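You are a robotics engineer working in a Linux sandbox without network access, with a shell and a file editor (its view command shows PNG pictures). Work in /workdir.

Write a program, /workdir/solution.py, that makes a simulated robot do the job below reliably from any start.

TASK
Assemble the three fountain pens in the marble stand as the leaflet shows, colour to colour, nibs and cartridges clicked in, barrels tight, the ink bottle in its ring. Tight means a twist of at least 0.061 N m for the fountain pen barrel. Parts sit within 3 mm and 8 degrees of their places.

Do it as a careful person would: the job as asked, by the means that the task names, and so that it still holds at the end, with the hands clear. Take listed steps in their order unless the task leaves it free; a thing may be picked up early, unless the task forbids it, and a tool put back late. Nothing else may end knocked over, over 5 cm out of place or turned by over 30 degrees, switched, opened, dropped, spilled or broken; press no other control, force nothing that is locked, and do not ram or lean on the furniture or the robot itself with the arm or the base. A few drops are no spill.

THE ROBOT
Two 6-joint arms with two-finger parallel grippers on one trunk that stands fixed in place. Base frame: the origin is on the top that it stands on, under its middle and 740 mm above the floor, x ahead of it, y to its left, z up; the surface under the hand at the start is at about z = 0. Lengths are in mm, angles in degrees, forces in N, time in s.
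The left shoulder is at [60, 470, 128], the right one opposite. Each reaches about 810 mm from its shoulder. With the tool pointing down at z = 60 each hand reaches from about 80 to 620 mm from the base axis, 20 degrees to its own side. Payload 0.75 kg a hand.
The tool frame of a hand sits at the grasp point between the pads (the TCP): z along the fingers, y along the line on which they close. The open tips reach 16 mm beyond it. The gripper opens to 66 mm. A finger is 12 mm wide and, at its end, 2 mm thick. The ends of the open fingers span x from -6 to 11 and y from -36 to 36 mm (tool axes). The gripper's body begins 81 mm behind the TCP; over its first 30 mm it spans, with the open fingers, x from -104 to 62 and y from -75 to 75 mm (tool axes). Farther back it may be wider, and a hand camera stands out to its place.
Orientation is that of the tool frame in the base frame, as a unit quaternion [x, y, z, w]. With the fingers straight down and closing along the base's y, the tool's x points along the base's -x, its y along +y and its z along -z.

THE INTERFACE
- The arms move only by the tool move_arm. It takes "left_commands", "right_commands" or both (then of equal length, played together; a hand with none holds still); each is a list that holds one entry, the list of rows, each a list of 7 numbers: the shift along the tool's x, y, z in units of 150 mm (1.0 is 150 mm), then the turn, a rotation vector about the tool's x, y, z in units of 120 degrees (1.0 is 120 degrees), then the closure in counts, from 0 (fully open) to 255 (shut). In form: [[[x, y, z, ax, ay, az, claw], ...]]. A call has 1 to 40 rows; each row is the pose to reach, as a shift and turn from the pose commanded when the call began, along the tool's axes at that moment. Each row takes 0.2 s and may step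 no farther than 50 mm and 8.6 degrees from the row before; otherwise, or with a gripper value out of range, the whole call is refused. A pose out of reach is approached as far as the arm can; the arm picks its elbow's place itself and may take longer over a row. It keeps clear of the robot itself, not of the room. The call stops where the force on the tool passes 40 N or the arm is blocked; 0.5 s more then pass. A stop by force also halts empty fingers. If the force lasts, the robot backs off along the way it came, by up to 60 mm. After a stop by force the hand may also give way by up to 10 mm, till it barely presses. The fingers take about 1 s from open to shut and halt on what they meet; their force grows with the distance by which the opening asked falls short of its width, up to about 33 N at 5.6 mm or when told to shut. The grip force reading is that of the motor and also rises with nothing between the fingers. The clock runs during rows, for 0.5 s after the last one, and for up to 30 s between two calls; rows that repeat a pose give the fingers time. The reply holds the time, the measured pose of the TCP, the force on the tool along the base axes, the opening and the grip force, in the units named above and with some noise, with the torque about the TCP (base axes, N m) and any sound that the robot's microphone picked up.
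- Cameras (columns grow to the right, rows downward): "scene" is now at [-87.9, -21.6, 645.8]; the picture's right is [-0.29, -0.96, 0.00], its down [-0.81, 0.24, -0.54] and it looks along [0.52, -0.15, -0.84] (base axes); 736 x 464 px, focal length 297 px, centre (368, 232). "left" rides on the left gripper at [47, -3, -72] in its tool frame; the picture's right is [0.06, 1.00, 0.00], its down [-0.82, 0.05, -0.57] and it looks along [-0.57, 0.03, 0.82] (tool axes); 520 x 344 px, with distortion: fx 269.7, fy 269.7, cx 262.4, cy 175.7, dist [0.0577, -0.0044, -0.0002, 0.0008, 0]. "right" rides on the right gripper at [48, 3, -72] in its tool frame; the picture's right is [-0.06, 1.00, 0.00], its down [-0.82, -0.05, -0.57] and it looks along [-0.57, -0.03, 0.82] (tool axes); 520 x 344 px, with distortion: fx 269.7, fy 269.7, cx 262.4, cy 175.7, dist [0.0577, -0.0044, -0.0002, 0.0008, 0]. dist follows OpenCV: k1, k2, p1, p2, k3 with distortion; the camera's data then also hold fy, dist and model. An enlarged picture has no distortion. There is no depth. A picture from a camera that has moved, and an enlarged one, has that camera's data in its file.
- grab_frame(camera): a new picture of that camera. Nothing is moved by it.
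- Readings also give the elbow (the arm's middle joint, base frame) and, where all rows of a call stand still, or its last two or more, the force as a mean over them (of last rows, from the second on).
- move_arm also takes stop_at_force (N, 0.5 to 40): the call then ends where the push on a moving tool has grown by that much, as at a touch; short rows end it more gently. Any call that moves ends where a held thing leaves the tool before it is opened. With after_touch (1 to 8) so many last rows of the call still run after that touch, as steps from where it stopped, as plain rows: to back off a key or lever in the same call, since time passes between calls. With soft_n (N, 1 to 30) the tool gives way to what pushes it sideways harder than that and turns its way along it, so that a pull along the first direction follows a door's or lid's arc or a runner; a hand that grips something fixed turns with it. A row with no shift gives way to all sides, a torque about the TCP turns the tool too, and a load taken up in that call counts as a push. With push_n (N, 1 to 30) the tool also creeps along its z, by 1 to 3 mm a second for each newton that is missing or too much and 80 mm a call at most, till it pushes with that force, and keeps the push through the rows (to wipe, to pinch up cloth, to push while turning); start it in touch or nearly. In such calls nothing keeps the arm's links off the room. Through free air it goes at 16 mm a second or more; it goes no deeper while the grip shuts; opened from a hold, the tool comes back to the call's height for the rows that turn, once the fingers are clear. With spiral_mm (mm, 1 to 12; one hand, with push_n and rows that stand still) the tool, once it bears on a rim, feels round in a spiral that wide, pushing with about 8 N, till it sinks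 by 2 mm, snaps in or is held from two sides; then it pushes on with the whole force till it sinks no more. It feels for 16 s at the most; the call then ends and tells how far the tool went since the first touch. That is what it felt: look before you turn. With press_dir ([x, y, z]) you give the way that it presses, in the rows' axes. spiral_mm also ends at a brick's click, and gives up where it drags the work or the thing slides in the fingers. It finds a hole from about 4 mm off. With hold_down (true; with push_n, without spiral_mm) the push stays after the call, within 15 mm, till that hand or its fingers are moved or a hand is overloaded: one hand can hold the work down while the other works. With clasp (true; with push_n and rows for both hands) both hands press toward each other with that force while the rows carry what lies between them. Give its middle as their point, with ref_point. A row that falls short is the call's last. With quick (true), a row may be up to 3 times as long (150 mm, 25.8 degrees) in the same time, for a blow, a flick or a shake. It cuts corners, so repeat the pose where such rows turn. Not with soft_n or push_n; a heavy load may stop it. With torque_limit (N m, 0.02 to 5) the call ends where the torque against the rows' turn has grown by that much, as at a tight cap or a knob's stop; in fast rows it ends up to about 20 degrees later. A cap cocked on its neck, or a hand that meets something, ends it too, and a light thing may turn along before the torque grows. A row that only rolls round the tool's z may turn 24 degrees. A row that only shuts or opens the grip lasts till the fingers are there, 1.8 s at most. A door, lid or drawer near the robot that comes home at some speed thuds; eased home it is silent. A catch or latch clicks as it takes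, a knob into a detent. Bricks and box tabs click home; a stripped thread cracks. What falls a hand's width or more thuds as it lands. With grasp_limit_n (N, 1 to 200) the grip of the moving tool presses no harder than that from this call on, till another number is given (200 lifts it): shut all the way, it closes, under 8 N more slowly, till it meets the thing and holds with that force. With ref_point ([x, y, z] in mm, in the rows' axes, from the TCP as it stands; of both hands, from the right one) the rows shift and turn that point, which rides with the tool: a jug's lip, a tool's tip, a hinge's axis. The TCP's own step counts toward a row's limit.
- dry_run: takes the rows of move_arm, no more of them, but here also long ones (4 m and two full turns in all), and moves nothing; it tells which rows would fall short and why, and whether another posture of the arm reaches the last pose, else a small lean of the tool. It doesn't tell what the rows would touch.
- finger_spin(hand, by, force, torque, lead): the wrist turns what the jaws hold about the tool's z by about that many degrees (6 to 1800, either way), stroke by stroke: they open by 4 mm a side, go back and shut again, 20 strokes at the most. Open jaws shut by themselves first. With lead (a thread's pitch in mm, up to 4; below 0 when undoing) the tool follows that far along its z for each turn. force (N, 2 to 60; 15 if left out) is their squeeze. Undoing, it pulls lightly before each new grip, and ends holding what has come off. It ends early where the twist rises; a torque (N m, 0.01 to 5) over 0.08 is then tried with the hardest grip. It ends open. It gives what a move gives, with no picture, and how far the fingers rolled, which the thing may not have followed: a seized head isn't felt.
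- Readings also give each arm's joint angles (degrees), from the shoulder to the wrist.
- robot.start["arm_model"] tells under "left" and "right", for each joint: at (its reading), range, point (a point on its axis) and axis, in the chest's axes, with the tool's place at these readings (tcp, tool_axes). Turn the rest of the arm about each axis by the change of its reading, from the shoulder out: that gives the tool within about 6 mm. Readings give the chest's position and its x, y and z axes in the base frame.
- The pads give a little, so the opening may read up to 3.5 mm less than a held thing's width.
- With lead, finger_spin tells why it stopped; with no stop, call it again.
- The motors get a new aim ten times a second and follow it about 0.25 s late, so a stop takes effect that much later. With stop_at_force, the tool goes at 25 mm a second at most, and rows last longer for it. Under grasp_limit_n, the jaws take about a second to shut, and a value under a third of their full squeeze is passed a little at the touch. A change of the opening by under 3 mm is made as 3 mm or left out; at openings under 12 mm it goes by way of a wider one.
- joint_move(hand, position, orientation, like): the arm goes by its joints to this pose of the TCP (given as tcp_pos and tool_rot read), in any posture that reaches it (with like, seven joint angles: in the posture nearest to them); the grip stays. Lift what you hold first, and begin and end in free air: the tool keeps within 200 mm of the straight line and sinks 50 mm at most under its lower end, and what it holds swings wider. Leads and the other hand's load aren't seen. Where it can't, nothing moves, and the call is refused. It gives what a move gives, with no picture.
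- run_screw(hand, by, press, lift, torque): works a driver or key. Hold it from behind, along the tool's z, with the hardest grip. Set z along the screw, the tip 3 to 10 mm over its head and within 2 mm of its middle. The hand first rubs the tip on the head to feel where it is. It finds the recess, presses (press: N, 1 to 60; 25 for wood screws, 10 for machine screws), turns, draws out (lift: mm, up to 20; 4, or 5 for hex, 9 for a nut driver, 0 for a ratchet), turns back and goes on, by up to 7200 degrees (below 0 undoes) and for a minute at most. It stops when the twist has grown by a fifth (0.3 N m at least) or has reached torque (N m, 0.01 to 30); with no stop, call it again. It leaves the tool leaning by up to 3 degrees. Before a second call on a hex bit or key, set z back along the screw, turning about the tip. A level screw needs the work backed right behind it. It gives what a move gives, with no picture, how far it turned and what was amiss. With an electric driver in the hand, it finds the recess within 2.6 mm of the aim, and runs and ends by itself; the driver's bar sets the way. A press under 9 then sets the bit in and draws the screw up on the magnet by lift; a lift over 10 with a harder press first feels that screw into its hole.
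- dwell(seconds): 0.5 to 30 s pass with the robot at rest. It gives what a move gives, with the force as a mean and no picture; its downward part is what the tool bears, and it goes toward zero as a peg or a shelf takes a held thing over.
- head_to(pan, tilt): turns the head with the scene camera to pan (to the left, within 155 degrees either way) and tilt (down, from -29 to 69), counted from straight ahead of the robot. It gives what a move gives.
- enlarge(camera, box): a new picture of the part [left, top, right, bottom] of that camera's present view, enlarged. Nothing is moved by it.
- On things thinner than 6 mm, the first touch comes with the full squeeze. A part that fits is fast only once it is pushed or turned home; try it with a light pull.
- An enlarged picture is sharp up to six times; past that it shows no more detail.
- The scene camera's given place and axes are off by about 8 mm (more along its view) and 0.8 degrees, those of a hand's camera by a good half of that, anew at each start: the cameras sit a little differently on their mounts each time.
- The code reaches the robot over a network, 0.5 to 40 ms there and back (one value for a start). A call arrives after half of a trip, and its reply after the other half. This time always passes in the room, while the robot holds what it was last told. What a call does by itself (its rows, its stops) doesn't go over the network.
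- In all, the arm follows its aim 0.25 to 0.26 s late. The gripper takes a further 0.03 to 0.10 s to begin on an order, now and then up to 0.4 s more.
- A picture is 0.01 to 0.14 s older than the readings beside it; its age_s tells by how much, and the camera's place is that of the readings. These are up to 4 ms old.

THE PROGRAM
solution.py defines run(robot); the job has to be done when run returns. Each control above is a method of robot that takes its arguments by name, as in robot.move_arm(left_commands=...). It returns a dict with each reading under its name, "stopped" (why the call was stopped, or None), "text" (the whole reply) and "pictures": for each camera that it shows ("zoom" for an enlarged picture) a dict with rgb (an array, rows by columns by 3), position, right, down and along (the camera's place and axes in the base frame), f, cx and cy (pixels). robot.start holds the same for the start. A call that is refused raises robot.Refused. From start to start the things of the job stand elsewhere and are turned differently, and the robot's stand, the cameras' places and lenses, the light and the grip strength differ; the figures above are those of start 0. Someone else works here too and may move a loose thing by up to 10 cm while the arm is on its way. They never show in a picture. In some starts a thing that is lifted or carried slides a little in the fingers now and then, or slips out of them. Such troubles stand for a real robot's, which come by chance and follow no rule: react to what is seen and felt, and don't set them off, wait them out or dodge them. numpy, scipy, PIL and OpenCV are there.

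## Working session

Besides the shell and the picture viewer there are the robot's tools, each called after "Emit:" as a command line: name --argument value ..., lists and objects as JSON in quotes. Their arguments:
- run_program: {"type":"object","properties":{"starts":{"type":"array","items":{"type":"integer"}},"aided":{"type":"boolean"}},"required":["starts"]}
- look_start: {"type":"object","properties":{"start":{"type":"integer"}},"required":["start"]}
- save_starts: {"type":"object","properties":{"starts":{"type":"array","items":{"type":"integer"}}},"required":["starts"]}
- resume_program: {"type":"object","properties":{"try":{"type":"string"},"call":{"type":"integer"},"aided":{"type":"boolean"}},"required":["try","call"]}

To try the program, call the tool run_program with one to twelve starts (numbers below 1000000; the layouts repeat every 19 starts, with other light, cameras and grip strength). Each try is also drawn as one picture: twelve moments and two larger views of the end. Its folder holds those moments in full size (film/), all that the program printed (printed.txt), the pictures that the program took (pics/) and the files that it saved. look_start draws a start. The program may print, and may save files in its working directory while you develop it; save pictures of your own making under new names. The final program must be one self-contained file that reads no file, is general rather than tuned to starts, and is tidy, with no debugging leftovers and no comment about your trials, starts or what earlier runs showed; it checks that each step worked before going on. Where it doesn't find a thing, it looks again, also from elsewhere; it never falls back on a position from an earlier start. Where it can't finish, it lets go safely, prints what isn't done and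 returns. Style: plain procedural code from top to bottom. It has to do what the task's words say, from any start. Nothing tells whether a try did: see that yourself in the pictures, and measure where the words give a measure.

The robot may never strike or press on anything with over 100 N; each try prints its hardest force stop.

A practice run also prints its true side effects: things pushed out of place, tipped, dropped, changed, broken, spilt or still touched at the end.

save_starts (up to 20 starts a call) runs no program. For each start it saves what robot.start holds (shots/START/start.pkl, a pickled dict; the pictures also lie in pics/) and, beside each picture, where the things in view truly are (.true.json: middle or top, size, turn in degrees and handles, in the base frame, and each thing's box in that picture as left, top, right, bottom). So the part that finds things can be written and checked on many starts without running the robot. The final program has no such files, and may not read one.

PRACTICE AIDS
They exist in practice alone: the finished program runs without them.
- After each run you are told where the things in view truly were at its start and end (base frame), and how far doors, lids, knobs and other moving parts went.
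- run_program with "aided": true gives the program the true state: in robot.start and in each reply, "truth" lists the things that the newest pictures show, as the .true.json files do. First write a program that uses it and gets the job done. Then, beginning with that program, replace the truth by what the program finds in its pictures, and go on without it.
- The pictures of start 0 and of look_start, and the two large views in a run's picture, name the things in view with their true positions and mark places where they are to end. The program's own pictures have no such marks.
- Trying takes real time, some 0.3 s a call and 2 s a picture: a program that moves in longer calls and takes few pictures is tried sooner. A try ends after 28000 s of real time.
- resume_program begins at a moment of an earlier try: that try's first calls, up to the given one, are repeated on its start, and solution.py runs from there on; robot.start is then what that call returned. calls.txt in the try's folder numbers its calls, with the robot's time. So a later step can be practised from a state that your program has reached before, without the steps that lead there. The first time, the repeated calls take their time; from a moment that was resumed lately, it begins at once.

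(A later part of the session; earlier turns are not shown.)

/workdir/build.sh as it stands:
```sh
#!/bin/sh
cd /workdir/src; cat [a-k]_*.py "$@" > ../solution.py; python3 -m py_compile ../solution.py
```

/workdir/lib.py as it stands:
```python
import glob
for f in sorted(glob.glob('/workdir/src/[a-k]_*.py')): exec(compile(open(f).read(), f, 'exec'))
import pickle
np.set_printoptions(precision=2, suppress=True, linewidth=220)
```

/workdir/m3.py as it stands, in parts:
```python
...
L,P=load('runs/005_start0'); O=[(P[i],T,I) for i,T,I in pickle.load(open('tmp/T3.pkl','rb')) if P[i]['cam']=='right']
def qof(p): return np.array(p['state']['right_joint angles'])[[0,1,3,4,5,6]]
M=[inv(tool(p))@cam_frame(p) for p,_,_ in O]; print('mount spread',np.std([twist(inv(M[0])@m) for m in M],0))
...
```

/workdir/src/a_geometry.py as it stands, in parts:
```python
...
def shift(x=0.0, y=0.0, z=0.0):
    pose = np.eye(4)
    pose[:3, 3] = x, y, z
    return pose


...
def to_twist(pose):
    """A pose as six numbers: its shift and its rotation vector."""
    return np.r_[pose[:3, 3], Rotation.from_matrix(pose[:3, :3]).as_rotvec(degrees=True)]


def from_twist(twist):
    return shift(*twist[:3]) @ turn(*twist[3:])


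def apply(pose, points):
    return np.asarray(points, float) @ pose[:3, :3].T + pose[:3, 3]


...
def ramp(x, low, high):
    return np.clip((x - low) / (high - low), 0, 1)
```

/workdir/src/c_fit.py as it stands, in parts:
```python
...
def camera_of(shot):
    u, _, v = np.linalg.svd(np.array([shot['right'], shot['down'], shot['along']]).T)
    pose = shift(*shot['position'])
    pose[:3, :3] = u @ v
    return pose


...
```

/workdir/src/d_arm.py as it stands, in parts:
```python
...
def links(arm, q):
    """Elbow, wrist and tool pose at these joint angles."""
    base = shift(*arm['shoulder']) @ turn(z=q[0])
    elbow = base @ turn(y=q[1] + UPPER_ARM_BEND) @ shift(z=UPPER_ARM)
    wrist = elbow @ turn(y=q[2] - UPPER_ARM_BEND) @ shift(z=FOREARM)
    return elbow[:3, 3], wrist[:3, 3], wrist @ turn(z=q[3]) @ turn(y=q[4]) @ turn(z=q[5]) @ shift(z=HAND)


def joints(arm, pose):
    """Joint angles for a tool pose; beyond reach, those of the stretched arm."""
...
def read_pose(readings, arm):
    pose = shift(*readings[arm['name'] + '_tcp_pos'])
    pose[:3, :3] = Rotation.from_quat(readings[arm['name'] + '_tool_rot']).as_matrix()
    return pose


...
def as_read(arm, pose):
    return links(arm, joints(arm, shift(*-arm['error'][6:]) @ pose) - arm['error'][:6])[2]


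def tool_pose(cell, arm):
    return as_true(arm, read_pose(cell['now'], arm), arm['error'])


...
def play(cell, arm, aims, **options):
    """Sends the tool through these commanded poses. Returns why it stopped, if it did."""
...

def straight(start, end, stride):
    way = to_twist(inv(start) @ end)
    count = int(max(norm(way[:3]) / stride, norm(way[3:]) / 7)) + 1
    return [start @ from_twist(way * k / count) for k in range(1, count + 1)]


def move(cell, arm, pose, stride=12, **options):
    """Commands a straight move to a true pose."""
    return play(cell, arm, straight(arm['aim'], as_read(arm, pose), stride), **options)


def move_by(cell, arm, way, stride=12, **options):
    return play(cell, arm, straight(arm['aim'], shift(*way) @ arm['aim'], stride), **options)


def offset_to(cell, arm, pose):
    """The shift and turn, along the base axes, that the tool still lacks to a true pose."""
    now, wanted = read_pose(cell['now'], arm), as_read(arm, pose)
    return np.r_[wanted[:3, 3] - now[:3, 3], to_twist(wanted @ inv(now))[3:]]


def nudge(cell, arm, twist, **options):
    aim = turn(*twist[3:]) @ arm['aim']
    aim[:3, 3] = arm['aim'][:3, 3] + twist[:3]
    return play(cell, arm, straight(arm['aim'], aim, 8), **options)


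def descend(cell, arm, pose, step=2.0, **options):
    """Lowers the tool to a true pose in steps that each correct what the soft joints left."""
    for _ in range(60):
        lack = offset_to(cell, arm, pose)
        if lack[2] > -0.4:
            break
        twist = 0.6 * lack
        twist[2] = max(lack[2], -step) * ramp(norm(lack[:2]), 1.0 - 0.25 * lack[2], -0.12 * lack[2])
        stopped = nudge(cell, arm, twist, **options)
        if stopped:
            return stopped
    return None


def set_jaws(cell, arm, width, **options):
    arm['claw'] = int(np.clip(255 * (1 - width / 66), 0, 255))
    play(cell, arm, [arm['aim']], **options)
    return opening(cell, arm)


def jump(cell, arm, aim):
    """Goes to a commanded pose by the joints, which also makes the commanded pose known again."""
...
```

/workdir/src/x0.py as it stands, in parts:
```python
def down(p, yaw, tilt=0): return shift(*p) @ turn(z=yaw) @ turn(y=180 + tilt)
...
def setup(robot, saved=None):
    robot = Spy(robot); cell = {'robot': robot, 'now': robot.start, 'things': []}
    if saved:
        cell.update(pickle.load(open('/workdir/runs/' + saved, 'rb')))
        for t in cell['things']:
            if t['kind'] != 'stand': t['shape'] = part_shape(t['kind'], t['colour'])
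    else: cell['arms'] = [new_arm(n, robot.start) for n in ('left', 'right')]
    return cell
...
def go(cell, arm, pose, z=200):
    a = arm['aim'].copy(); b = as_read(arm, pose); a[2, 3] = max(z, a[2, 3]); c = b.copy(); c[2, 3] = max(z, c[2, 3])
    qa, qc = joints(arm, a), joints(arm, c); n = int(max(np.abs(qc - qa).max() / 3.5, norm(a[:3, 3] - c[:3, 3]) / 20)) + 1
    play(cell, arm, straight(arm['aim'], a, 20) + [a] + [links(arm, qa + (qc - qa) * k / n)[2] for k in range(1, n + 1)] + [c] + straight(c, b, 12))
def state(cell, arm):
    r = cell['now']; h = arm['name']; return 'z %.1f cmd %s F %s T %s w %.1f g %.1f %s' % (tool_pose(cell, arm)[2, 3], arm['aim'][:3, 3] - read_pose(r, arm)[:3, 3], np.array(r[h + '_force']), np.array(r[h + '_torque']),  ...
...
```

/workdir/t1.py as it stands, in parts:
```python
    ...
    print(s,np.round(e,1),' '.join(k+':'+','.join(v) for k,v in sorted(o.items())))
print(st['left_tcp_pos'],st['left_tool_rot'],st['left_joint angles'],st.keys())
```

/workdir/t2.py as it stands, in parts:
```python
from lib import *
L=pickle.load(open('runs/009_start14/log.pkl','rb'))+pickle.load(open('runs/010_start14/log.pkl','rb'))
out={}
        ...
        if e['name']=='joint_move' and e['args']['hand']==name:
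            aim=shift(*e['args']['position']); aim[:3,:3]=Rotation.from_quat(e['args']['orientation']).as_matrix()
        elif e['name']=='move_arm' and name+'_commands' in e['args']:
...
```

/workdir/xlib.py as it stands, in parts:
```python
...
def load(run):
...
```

View /workdir/tmp/a.png

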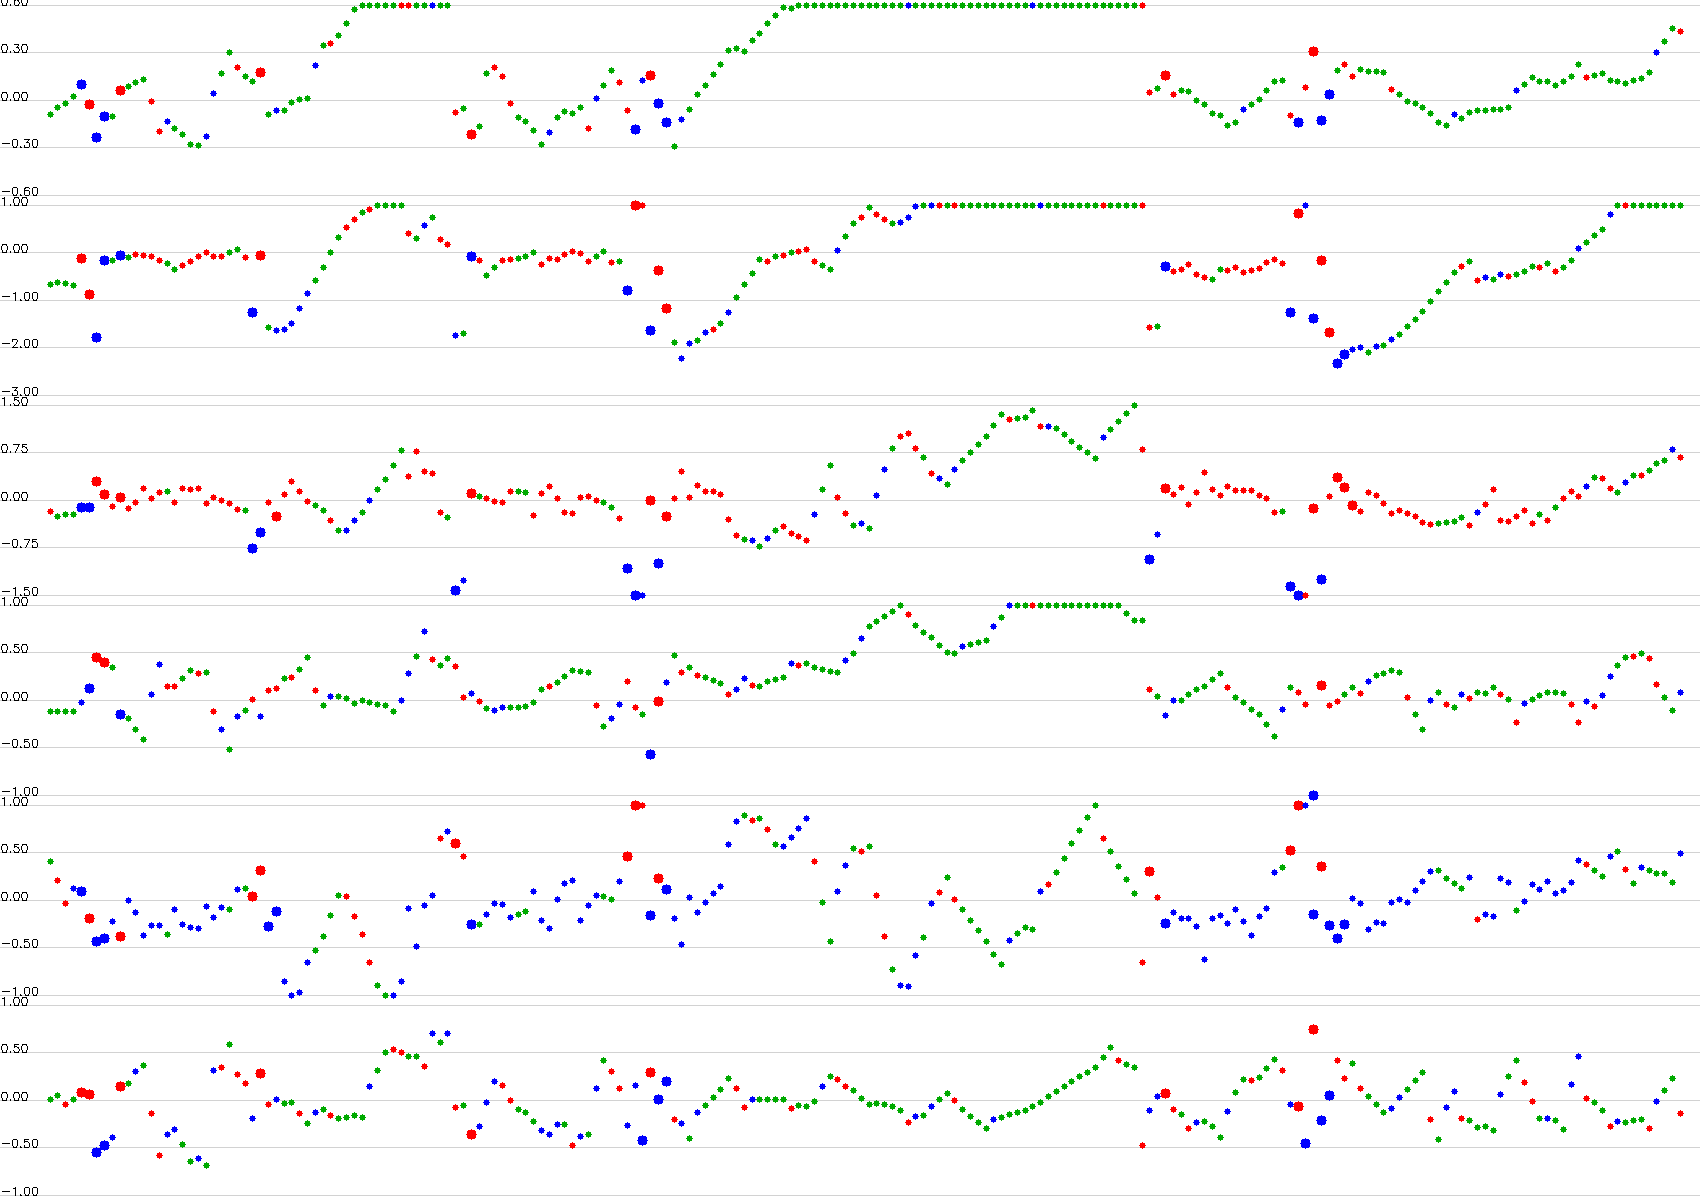

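```bash
cd /workdir/src; cat > x1.py <<'E'
def run(robot):
    cell = setup(robot); out = []
    for arm in cell['arms']: jump(cell, arm, down((300, 470 * arm['side'], 280), 0))
    for arm in cell['arms']:
        s = arm['side']
        for r, z, tilt, dy in ((250, 150, 0, 0), (400, 150, 0, 60), (530, 150, 0, 0), (450, 220, 0, -90), (600, 150, -35, 0), (560, 150, 30, 180)):
            T = down((60 + r * .45, s * (470 - r * .893), z), -63 * s + dy * .9, tilt); go(cell, arm, T, 200); q0 = joints(arm, T); res = []
            for k in range(4):
                sg = (-1) ** k; qc = q0 + sg * np.array([.7, 1.6, 1.3, 1, 1, 1]); play(cell, arm, straight(arm['aim'], links(arm, qc)[2], 8))
                res.append(qc - joints(arm, read_pose(cell['now'], arm)))
            drift = []
            for k in range(2): play(cell, arm, [arm['aim']]); drift.append(qc - joints(arm, read_pose(cell['now'], arm)))
            print(arm['name'][0], r, z, tilt, 'hi', res[2], 'lo', (res[1] + res[3]) / 2, 'then', drift[1])
        go(cell, arm, down((300, 470 * s, 280), 0))
E
../build.sh dbg.py x0.py x1.py
```

```text
(no output)
```

Emit:
run_program --starts '[14,3]'

```text
start 14: the program ran to its end; ended at 208 s after 92 calls; force stops 0; side effects: none; picture: runs/011_start14/film.png
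truly, at the start (base frame, mm): marble pen stand middle [190.0, -10.0, 24.0], turned 21.0 degrees; fountain pen cap middle [172.0, 265.0, 29.0], turned -178.0 degrees; fountain pen cap middle [306.0, 356.0, 29.0], turned 78.0 degrees; fountain pen cap middle [112.0, 165.0, 29.0], turned -62.0 degrees; ink bottle middle [365.0, -297.0, 27.0], turned 157.0 degrees; nib section middle [327.0, 159.0, 44.0], turned 77.0 degrees; ink cartridge middle [143.0, -260.0, 37.0], turned 110.0 degrees; fountain pen barrel middle [181.0, -198.0, 57.0], turned 110.0 degrees; nib section middle [348.0, 246.0, 44.0], turned 77.0 degrees; ink cartridge middle [127.0, -218.0, 37.0], turned 110.0 degrees; fountain pen barrel middle [196.0, -240.0, 57.0], turned 110.0 degrees; nib section middle [338.0, 203.0, 44.0], turned 77.0 degrees; ink cartridge middle [112.0, -176.0, 37.0], turned 110.0 degrees; fountain pen barrel middle [165.0, -156.0, 57.0], turned 110.0 degrees; letter block middle [313.0, 565.0, 21.0], turned -90.0 degrees; thumb nut middle [405.0, 590.0, 7.0], turned 90.0 degrees
truly, at the end (base frame, mm): marble pen stand middle [190.0, -10.0, 24.0], turned 21.0 degrees; fountain pen cap middle [172.0, 265.0, 29.0], turned -178.0 degrees; fountain pen cap middle [306.0, 356.0, 29.0], turned 78.0 degrees; fountain pen cap middle [112.0, 165.0, 29.0], turned -62.0 degrees; ink bottle middle [365.0, -297.0, 27.0], turned 157.0 degrees; nib section middle [327.0, 159.0, 44.0], turned 77.0 degrees; ink cartridge middle [143.0, -260.0, 37.0], turned 110.0 degrees; fountain pen barrel middle [181.0, -198.0, 57.0], turned 110.0 degrees; nib section middle [348.0, 246.0, 44.0], turned 77.0 degrees; ink cartridge middle [127.0, -218.0, 37.0], turned 110.0 degrees; fountain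 pen barrel middle [196.0, -240.0, 57.0], turned 110.0 degrees; nib section middle [338.0, 203.0, 44.0], turned 77.0 degrees; ink cartridge middle [112.0, -176.0, 37.0], turned 110.0 degrees; fountain pen barrel middle [165.0, -156.0, 57.0], turned 110.0 degrees; letter block middle [247.0, 515.0, 21.0], turned -90.0 degrees; letter block middle [313.0, 565.0, 21.0], turned -90.0 degrees
l 250 150 0 hi [ 0.18  0.09 -0.1   0.13  0.19  0.39] lo [ 0.1  -0.98 -0.83 -0.24 -0.26  0.18] then [-0.06 -0.83 -0.83 -0.1  -0.2  -0.02]
l 400 150 0 hi [ 0.03 -0.22  0.07  0.46  0.19  0.05] lo [-0.21 -1.52 -0.93 -0.09 -0.18 -0.37] then [-0.2  -1.5  -0.69 -0.04 -0.13 -0.31]
l 530 150 0 hi [ 0.2  -0.33 -0.09  0.25  0.24  0.47] lo [-0.1  -2.3  -0.57 -0.27 -0.36  0.02] then [-0.03 -2.11 -0.61 -0.38 -0.24  0.04]
l 450 220 0 hi [ 0.31 -0.31 -0.01 -0.14  0.11  0.31] lo [-0.08 -1.73 -1.08 -0.04 -0.07 -0.12] then [-0.01 -1.58 -1.24 -0.01  0.18 -0.12]
l 600 150 -35 hi [ 0.22 -0.27 -0.14 -0.25 -0.16  0.32] lo [-0.01 -1.99 -1.16 -0.18 -0.14 -0.01] then [ 0.05 -1.94 -1.11 -0.18 -0.04  0.05]
l 560 150 30 hi [ 0.19 -0.18 -0.32  0.04  0.3   0.01] lo [-0.07 -1.88 -1.1  -0.4  -0.19 -0.11] then [-0.08 -1.91 -0.88 -0.16 -0.18 -0.08]
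r 250 150 0 hi [0.05 0.06 0.04 0.18 0.23 0.01] lo [-0.17 -0.89 -0.9  -0.02 -0.21 -0.23] then [-0.23 -0.78 -0.85  0.03 -0.19 -0.15]
r 400 150 0 hi [ 0.25 -0.16 -0.24  0.12  0.    0.36] lo [-0.12 -1.59 -0.71 -0.02 -0.28 -0.02] then [-0.09 -1.43 -0.81 -0.07 -0.12 -0.02]
r 530 150 0 hi [ 0.13 -0.24 -0.35  0.21  0.24  0.38] lo [-0.06 -2.23 -0.61 -0.23 -0.12 -0.18] then [-0.09 -2.22 -0.47 -0.09 -0.15 -0.5 ]
r 450 220 0 hi [ 0.01 -0.26 -0.04  0.28  0.27  0.19] lo [-0.12 -1.77 -0.89 -0.07 -0.2  -0.  ] then [-0.13 -1.81 -0.72 -0.09 -0.46  0.04]
r 600 150 -35 hi [ 0.1  -0.4  -0.38  0.17  0.14  0.25] lo [-0.17 -2.09 -0.86  0.04 -0.26 -0.31] then [-0.15 -1.95 -0.9   0.01 -0.05 -0.35]
r 560 150 30 hi [ 0.2  -0.4  -0.18 -0.15  0.1   0.23] lo [-0.17 -2.03 -0.81 -0.03 -0.35 -0.25] then [-0.25 -1.93 -0.8   0.14 -0.3  -0.4 ]

start 3: the program ran to its end; ended at 207 s after 92 calls; force stops 0; side effects: none; picture: runs/011_start3/film.png
truly, at the start (base frame, mm): marble pen stand middle [317.0, -51.0, 24.0], turned 116.0 degrees; fountain pen cap middle [126.0, -17.0, 29.0], turned 93.0 degrees; fountain pen cap middle [107.0, -77.0, 29.0], turned -153.0 degrees; fountain pen cap middle [197.0, 18.0, 29.0], turned -129.0 degrees; ink bottle middle [363.0, -310.0, 27.0], turned 50.0 degrees; nib section middle [183.0, 155.0, 44.0], turned 96.0 degrees; ink cartridge middle [225.0, -310.0, 37.0], turned 90.0 degrees; fountain pen barrel middle [282.0, -265.0, 57.0], turned 90.0 degrees; nib section middle [174.0, 245.0, 44.0], turned 96.0 degrees; ink cartridge middle [225.0, -265.0, 37.0], turned 90.0 degrees; fountain pen barrel middle [282.0, -310.0, 57.0], turned 90.0 degrees; nib section middle [179.0, 200.0, 44.0], turned 96.0 degrees; ink cartridge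 middle [225.0, -220.0, 37.0], turned 90.0 degrees; fountain pen barrel middle [282.0, -220.0, 57.0], turned 90.0 degrees; letter block middle [313.0, 515.0, 21.0], turned -90.0 degrees; thumb nut middle [405.0, 540.0, 7.0], turned 90.0 degrees
truly, at the end (base frame, mm): marble pen stand middle [317.0, -51.0, 24.0], turned 116.0 degrees; fountain pen cap middle [126.0, -17.0, 29.0], turned 93.0 degrees; fountain pen cap middle [107.0, -77.0, 29.0], turned -153.0 degrees; fountain pen cap middle [197.0, 18.0, 29.0], turned -129.0 degrees; ink bottle middle [363.0, -310.0, 27.0], turned 50.0 degrees; nib section middle [183.0, 155.0, 44.0], turned 96.0 degrees; ink cartridge middle [225.0, -310.0, 37.0], turned 90.0 degrees; fountain pen barrel middle [282.0, -265.0, 57.0], turned 90.0 degrees; nib section middle [174.0, 245.0, 44.0], turned 96.0 degrees; ink cartridge middle [225.0, -265.0, 37.0], turned 90.0 degrees; fountain pen barrel middle [282.0, -310.0, 57.0], turned 90.0 degrees; nib section middle [179.0, 200.0, 44.0], turned 96.0 degrees; ink cartridge middle [225.0, -220.0, 37.0], turned 90.0 degrees; fountain pen barrel middle [282.0, -220.0, 57.0], turned 90.0 degrees; letter block middle [313.0, 515.0, 21.0], turned -90.0 degrees; letter block middle [247.0, 465.0, 21.0], turned -90.0 degrees
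l 250 150 0 hi [ 0.02 -0.15  0.1   0.39  0.26  0.16] lo [-0.09 -0.82 -0.99 -0.1  -0.25 -0.18] then [ 0.06 -0.81 -0.92 -0.14 -0.28 -0.15]
l 400 150 0 hi [ 0.06 -0.01 -0.47  0.2   0.54  0.26] lo [ 0.07 -1.68 -0.76 -0.27 -0.35  0.  ] then [ 0.04 -1.49 -0.78 -0.11 -0.15 -0.29]
l 530 150 0 hi [ 0.04 -0.37 -0.23  0.31  0.08  0.16] lo [-0.09 -2.09 -0.96 -0.17 -0.12 -0.01] then [-0.11 -2.33 -0.42 -0.19 -0.5  -0.03]
l 450 220 0 hi [ 0.02 -0.3  -0.01  0.3   0.03  0.16] lo [-0.13 -1.86 -0.84 -0.28 -0.2  -0.24] then [-0.11 -1.88 -0.64 -0.23 -0.1  -0.45]
l 600 150 -35 hi [ 0.17 -0.39 -0.05  0.17 -0.04  0.34] lo [-0.03 -2.   -1.07 -0.22 -0.39  0.03] then [ 0.   -1.92 -1.   -0.14 -0.34 -0.12]
l 560 150 30 hi [ 0.33 -0.29 -0.05 -0.31  0.18  0.74] lo [-0.09 -2.03 -0.9  -0.13 -0.14 -0.29] then [-0.05 -1.95 -0.95 -0.1   0.03 -0.36]
r 250 150 0 hi [ 0.27  0.22  0.07  0.03 -0.01  0.43] lo [-0.17 -1.05 -0.79 -0.09 -0.39 -0.29] then [-0.03 -0.98 -0.73 -0.16 -0.4  -0.21]
r 400 150 0 hi [ 0.09  0.02 -0.37  0.26  0.4   0.17] lo [-0.15 -1.63 -0.79 -0.15 -0.27 -0.18] then [ 0.04 -1.4  -0.72 -0.17  0.12  0.3 ]
r 530 150 0 hi [ 0.02 -0.39  0.02  0.14 -0.08  0.26] lo [-0.13 -2.13 -0.97 -0.21 -0.27 -0.4 ] then [-0.16 -2.2  -0.67 -0.17 -0.33 -0.48]
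r 450 220 0 hi [ 0.13 -0.29  0.01  0.3   0.25  0.42] lo [-0.13 -1.95 -0.65 -0.07 -0.27 -0.24] then [-0.1  -1.93 -0.52  0.05 -0.25 -0.14]
r 600 150 -35 hi [ 0.27 -0.42  0.23 -0.12 -0.33  0.3 ] lo [-0.09 -2.25 -0.73 -0.2  -0.17 -0.04] then [-0.14 -2.26 -0.75 -0.1   0.09 -0.02]
r 560 150 30 hi [ 0.13 -0.4  -0.16  0.08 -0.11 -0.02] lo [-0.19 -2.03 -0.93  0.03 -0.28 -0.26] then [-0.16 -1.85 -1.2   0.1  -0.12 -0.25]
```

```bash
cd /workdir; cat > t3.py <<'E'
from lib import *
L=pickle.load(open('runs/009_start14/log.pkl','rb'))
R=[e['r'] for e in L[45:] if 'right_tcp_pos' in e['r']]
for k in('tcp_pos','tool_rot','joint angles','elbow','force','torque','width'):
    A=np.array([r['right_'+k] for r in R]); print(k,A.std(0)*(1000 if 'rot' in k else 1),np.diff(A,axis=0).std(0)/1.414*(1000 if 'rot' in k else 1))
print(np.array([r['right_tool_rot'] for r in R[:6]])*1000, np.array([r['right_joint angles'] for r in R[:6]]))
arm={'name':'left','side':1,'shoulder':np.array([60.,470,128])}
last=None
for e in L:
    if 'left_tcp_pos' in e['r']: last=e['r']
    for c,p in e['pics'].items():
        if e['args']['camera']=='left': 
            q=np.array(last['left_joint angles'])[[0,1,3,4,5,6]]*[-1,1,1,-1,1,-1]
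            print(to_twist(inv(read_pose(last,arm))@camera_of(p)),to_twist(inv(links(arm,q)[2])@camera_of(p)))
print(repr(p['right']),repr(p['position']))
E
python3 t3.py
```

```text
tcp_pos [0.19 0.05 0.29] [0.02 0.02 0.03]
tool_rot [0.5  0.   0.   0.49] [0.11 0.   0.   0.11]
joint angles [0.   0.05 0.   0.   0.05 0.05 0.  ] [0.   0.01 0.   0.   0.01 0.01 0.  ]
elbow [0.47 0.09 0.04] [0.12 0.02 0.01]
force [0.56 0.48 0.62] [0.5  0.55 0.55]
torque [0.02 0.03 0.02] [0.02 0.02 0.02]
width 0.0 0.0
[[-20. 999. -20. -20.]
 [-20. 999. -20. -20.]
 [-20. 999. -20. -20.]
 [-20. 999. -20. -20.]
 [-20. 999. -20. -20.]
 [-20. 999. -20. -20.]] [[  0.3 -21.5   0.  102.6  -2.4 101.1  -2.4]
 [  0.3 -21.5   0.  102.6  -2.4 101.1  -2.4]
 [  0.3 -21.5   0.  102.6  -2.4 101.1  -2.4]
 [  0.3 -21.5   0.  102.6  -2.4 101.1  -2.4]
 [  0.3 -21.5   0.  102.6  -2.4 101.1  -2.4]
 [  0.3 -21.5   0.  102.6  -2.4 101.1  -2.4]]
[ 47.58  -2.56 -72.23 -28.04 -26.51  83.62] [ 47.44  -2.55 -72.18 -28.16 -26.61  83.6 ]
[ 47.58  -2.56 -72.23 -28.04 -26.51  83.62] [ 47.44  -2.55 -72.18 -28.16 -26.61  83.6 ]
[ 47.38  -2.46 -72.44 -28.06 -26.54  83.66] [ 47.5   -2.65 -72.2  -28.16 -26.62  83.65]
[ 47.38  -2.46 -72.44 -28.05 -26.53  83.66] [ 47.5   -2.65 -72.2  -28.15 -26.61  83.65]
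[ 47.46  -2.55 -72.16 -28.1  -26.56  83.57] [ 47.55  -2.41 -72.03 -28.17 -26.62  83.57]
[ 47.46  -2.55 -72.16 -28.1  -26.56  83.57] [ 47.55  -2.41 -72.03 -28.17 -26.62  83.57]
[ 47.87  -2.56 -72.07 -28.08 -26.42  83.67] [ 47.97  -2.92 -71.79 -28.15 -26.4   83.6 ]
[ 47.87  -2.56 -71.77 -28.06 -26.41  83.67] [ 47.96  -2.92 -71.49 -28.13 -26.39  83.6 ]
[ 47.48  -3.25 -72.44 -28.02 -26.28  83.72] [ 47.61  -3.4  -72.45 -28.08 -26.31  83.6 ]
[ 47.54  -2.24 -72.36 -28.16 -26.56  83.61] [ 47.27  -2.25 -72.38 -28.19 -26.53  83.52]
[ 47.94  -2.54 -72.05 -28.21 -26.61  83.54] [ 47.93  -2.41 -72.26 -28.19 -26.56  83.53]
[ 47.94  -2.54 -71.95 -28.21 -26.6   83.54] [ 47.93  -2.41 -72.16 -28.19 -26.55  83.53]
[ 47.7   -2.53 -72.39 -28.13 -26.56  83.67] [ 47.56  -2.35 -72.22 -28.21 -26.55  83.58]
[ 47.7   -2.53 -72.29 -28.13 -26.56  83.67] [ 47.56  -2.35 -72.12 -28.21 -26.54  83.58]
[ 47.78  -2.5  -72.22 -28.13 -26.47  83.66] [ 47.4   -2.47 -72.54 -28.21 -26.65  83.55]
[ 47.78  -2.49 -72.12 -28.13 -26.46  83.66] [ 47.4   -2.47 -72.44 -28.21 -26.65  83.55]
[ 47.9   -2.46 -72.1  -28.17 -26.54  83.54] [ 47.67  -2.54 -72.06 -28.2  -26.5   83.48]
[ 47.6   -2.39 -72.18 -28.07 -26.47  83.67] [ 47.92  -2.88 -71.75 -28.13 -26.39  83.63]
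[ 47.69  -2.34 -71.88 -28.04 -26.44  83.67] [ 48.01  -2.83 -71.45 -28.1  -26.36  83.63]
[ 48.05  -2.97 -72.1  -28.25 -26.42  83.64] [ 48.    -2.91 -72.31 -28.31 -26.52  83.62]
[ 47.99  -2.38 -72.03 -28.16 -26.5   83.71] [ 47.92  -2.55 -72.26 -28.25 -26.46  83.54]
[ 48.05  -2.65 -72.07 -28.12 -26.43  83.65] [ 48.09  -2.52 -72.39 -28.31 -26.49  83.58]
[ 48.05  -2.66 -72.17 -28.12 -26.43  83.65] [ 48.09  -2.52 -72.49 -28.3  -26.49  83.58]
array([ 0.91,  0.41, -0.03]) array([199.1,  55.9, 185.5])
```

```bash
cd /workdir/src; python3 - <<'E'
s=open('d_arm.py').read()
a=s.index('def straight('); b=s.index('def set_jaws(')
s=s[:a]+'''def straight(start, end, stride):
    way = to_twist(inv(start) @ end)
    count = int(max(norm(way[:3]) / stride, norm(way[3:]) / 6)) + 1
    return [start @ from_twist(way * k / count) for k in range(1, count + 1)]


def friction_band(arm, q):
    """The least and the greatest lead of the command over each joint that leave it at rest."""
    _, wrist, tool = links(arm, q)
    reach = norm(((wrist + tool[:3, 3]) / 2 - arm['shoulder'])[:2])
    return np.array([[-0.08, 0.35 - 0.0045 * reach, -0.75, -0.1, -0.15, -0.1], [0.08, 0.38 - 0.0016 * reach, -0.2, 0.1, 0.1, 0.15]])


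def follow(cell, arm, path, **options):
    """Takes the tool through true poses, leading each joint by what its friction and load hold back."""
    q = joints(arm, read_pose(cell['now'], arm))
    lead, aims = joints(arm, arm['aim']) - q, [arm['aim']]
    for k, pose in enumerate(path):
        goal = joints(arm, as_read(arm, pose))
        low, high = friction_band(arm, goal)
        edge = np.where(goal > q, high, low)
        short = (edge - lead) * (goal - q) > 0
        lead = lead + (edge - lead) * np.where(short, ramp(np.abs(goal - q), 0.02, 0.12), 0.4)
        for aim in [q + lead] * (k == 0 and len(path) > 1) + [goal + lead]:
            aims += straight(aims[-1], links(arm, aim)[2], 45)
        q = goal
    return play(cell, arm, aims[1:], **options)


def move(cell, arm, pose, stride=10, **options):
    return follow(cell, arm, straight(tool_pose(cell, arm), pose, stride), **options)


def lack(cell, arm, pose, point=(0, 0, 0)):
    """How far a point of the tool still is from where a tool pose would have it, along the base axes."""
    return apply(pose, point) - apply(tool_pose(cell, arm), point)


'''+s[b:]
open('d_arm.py','w').write(s)
s=open('x0.py').read()
a=s.index('def go('); b=s.index('def state(')
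s=s[:a]+'''def go(cell, arm, b, z=200):
    s = tool_pose(cell, arm); a = s.copy(); a[2, 3] = max(z, a[2, 3]); c = b.copy(); c[2, 3] = max(z, c[2, 3])
    qa, qc = joints(arm, a), joints(arm, c); n = int(max(np.abs(qc - qa).max() / 3.5, norm(a[:3, 3] - c[:3, 3]) / 20)) + 1
    follow(cell, arm, straight(s, a, 20) + [a] + [links(arm, qa + (qc - qa) * k / n)[2] for k in range(1, n + 1)] + [c] + straight(c, b, 12))
'''+s[b:]
open('x0.py','w').write(s)
E
cat > x1.py <<'E'
def run(robot):
    cell = setup(robot); out = []
    for arm in cell['arms']: jump(cell, arm, down((300, 470 * arm['side'], 280), 0))
    E = {}
    def e(tag, arm, T):
        E.setdefault(tag, []).append(np.r_[lack(cell, arm, T, (0, 0, 30)), to_twist(T @ inv(tool_pose(cell, arm)))[3:]])
    for arm in cell['arms']:
        s = arm['side']
        for r, z, tilt, dy in ((300, 130, 0, 0), (430, 130, 0, 60), (530, 130, 0, 0), (450, 190, 0, -90), (620, 130, -35, 0)):
            T = down((60 + r * .45, s * (470 - r * .893), z), -63 * s + dy * .9, tilt); A = shift(20, 10, 40) @ T
            go(cell, arm, A, 200); e('go', arm, A); A = shift(0, 0, 30) @ T; move(cell, arm, A); e('side', arm, A)
            for k in range(3): move(cell, arm, A); e('settle%d' % k, arm, A)
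            for k in range(6): A = shift(z=-2) @ A; move(cell, arm, A); e('step2', arm, A)
            for k in range(3): A = shift(z=-6) @ A; move(cell, arm, A); e('step6', arm, A)
            A = shift(z=5) @ A; move(cell, arm, A); e('up5', arm, A)
            A = shift(z=40) @ A; move(cell, arm, A, 6); e('up40', arm, A)
        go(cell, arm, down((300, 470 * s, 280), 0))
    for k, v in E.items(): v = np.array(v); print(k, 'mean', v.mean(0), 'rms', np.sqrt((v ** 2).mean(0)), 'max', np.abs(v).max(0)[:3])
E
../build.sh dbg.py x0.py x1.py
```

```text
(no output)
```

Emit:
run_program --starts '[14]'

```text
start 14: the program ran to its end; ended at 207 s after 164 calls; force stops 0; side effects: none; picture: runs/012_start14/film.png
truly, at the start (base frame, mm): marble pen stand middle [190.0, -10.0, 24.0], turned 21.0 degrees; fountain pen cap middle [172.0, 265.0, 29.0], turned -178.0 degrees; fountain pen cap middle [306.0, 356.0, 29.0], turned 78.0 degrees; fountain pen cap middle [112.0, 165.0, 29.0], turned -62.0 degrees; ink bottle middle [365.0, -297.0, 27.0], turned 157.0 degrees; nib section middle [327.0, 159.0, 44.0], turned 77.0 degrees; ink cartridge middle [143.0, -260.0, 37.0], turned 110.0 degrees; fountain pen barrel middle [181.0, -198.0, 57.0], turned 110.0 degrees; nib section middle [348.0, 246.0, 44.0], turned 77.0 degrees; ink cartridge middle [127.0, -218.0, 37.0], turned 110.0 degrees; fountain pen barrel middle [196.0, -240.0, 57.0], turned 110.0 degrees; nib section middle [338.0, 203.0, 44.0], turned 77.0 degrees; ink cartridge middle [112.0, -176.0, 37.0], turned 110.0 degrees; fountain pen barrel middle [165.0, -156.0, 57.0], turned 110.0 degrees; letter block middle [313.0, 565.0, 21.0], turned -90.0 degrees; thumb nut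 middle [405.0, 590.0, 7.0], turned 90.0 degrees
truly, at the end (base frame, mm): marble pen stand middle [190.0, -10.0, 24.0], turned 21.0 degrees; fountain pen cap middle [172.0, 265.0, 29.0], turned -178.0 degrees; fountain pen cap middle [306.0, 356.0, 29.0], turned 78.0 degrees; fountain pen cap middle [112.0, 165.0, 29.0], turned -62.0 degrees; ink bottle middle [365.0, -297.0, 27.0], turned 157.0 degrees; nib section middle [327.0, 159.0, 44.0], turned 77.0 degrees; ink cartridge middle [143.0, -260.0, 37.0], turned 110.0 degrees; fountain pen barrel middle [181.0, -198.0, 57.0], turned 110.0 degrees; nib section middle [348.0, 246.0, 44.0], turned 77.0 degrees; ink cartridge middle [127.0, -218.0, 37.0], turned 110.0 degrees; fountain pen barrel middle [196.0, -240.0, 57.0], turned 110.0 degrees; nib section middle [338.0, 203.0, 44.0], turned 77.0 degrees; ink cartridge middle [112.0, -176.0, 37.0], turned 110.0 degrees; fountain pen barrel middle [165.0, -156.0, 57.0], turned 110.0 degrees; letter block middle [247.0, 515.0, 21.0], turned -90.0 degrees; letter block middle [313.0, 565.0, 21.0], turned -90.0 degrees
go mean [ 0.24  0.51 -1.26  0.13  0.02 -0.04] rms [0.66 0.88 1.82 0.21 0.07 0.11] max [1.13 1.68 3.88]
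side mean [-0.47  0.18 -0.48  0.12  0.11  0.03] rms [0.56 0.54 0.94 0.22 0.15 0.14] max [0.79 1.03 2.2 ]
settle0 mean [-0.11  0.28  0.    0.12  0.07  0.  ] rms [0.41 0.55 0.49 0.13 0.12 0.11] max [0.6  0.91 0.94]
settle1 mean [ 0.29 -0.41  0.34 -0.1  -0.06 -0.04] rms [0.5  0.67 0.74 0.18 0.13 0.1 ] max [1.17 1.26 2.14]
settle2 mean [ 0.21  0.08  0.05 -0.01 -0.09  0.02] rms [0.4  0.74 0.86 0.19 0.13 0.11] max [0.76 1.84 1.7 ]
step2 mean [-0.09  0.22 -0.27  0.02  0.01  0.01] rms [0.54 0.57 0.97 0.17 0.14 0.12] max [1.33 1.5  2.5 ]
step6 mean [-0.01  0.03 -0.64  0.04  0.03  0.02] rms [0.4  0.47 0.99 0.09 0.09 0.08] max [0.85 0.97 3.5 ]
up5 mean [ 0.48 -0.34  1.71 -0.02 -0.12 -0.02] rms [0.7  0.93 1.92 0.24 0.16 0.11] max [1.31 1.93 3.73]
up40 mean [ 0.11 -0.04  1.07 -0.1  -0.07  0.01] rms [0.47 0.98 1.26 0.22 0.12 0.09] max [0.74 1.71 2.05]
```

```bash
cd /workdir; python3 - <<'E'
import cv2,numpy as np,glob
r='runs/010_start14/'
a=cv2.imread(r+'show_nib_0.png')[60:310,200:330]; b=cv2.imread(r+'show_nib_2.png')[80:330,200:330]; c=cv2.imread(r+'show_cap_2.png')[55:305,190:320]
A=np.hstack([cv2.resize(x,None,fx=3.6,fy=3.6,interpolation=cv2.INTER_CUBIC) for x in(a,b,c)])
F=sorted(glob.glob(r+'pics/*zoom*.png')); print(F[-10:])
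d=cv2.imread(F[-10])
import pickle
L=pickle.load(open(r+'log.pkl','rb'))
cv2.imwrite('tmp/a.png',np.hstack([A,cv2.resize((np.clip((cv2.imread(F[-8])[20:330,180:360]/255.)**.6,0,1)*255).astype(np.uint8),(522,900),interpolation=cv2.INTER_CUBIC)]))
E
```

```text
['runs/010_start14/pics/241_zoom.png', 'runs/010_start14/pics/251_zoom.png', 'runs/010_start14/pics/252_zoom.png', 'runs/010_start14/pics/255_zoom.png', 'runs/010_start14/pics/259_zoom.png', 'runs/010_start14/pics/261_zoom.png', 'runs/010_start14/pics/264_zoom.png', 'runs/010_start14/pics/268_zoom.png', 'runs/010_start14/pics/269_zoom.png', 'runs/010_start14/pics/270_zoom.png']
```

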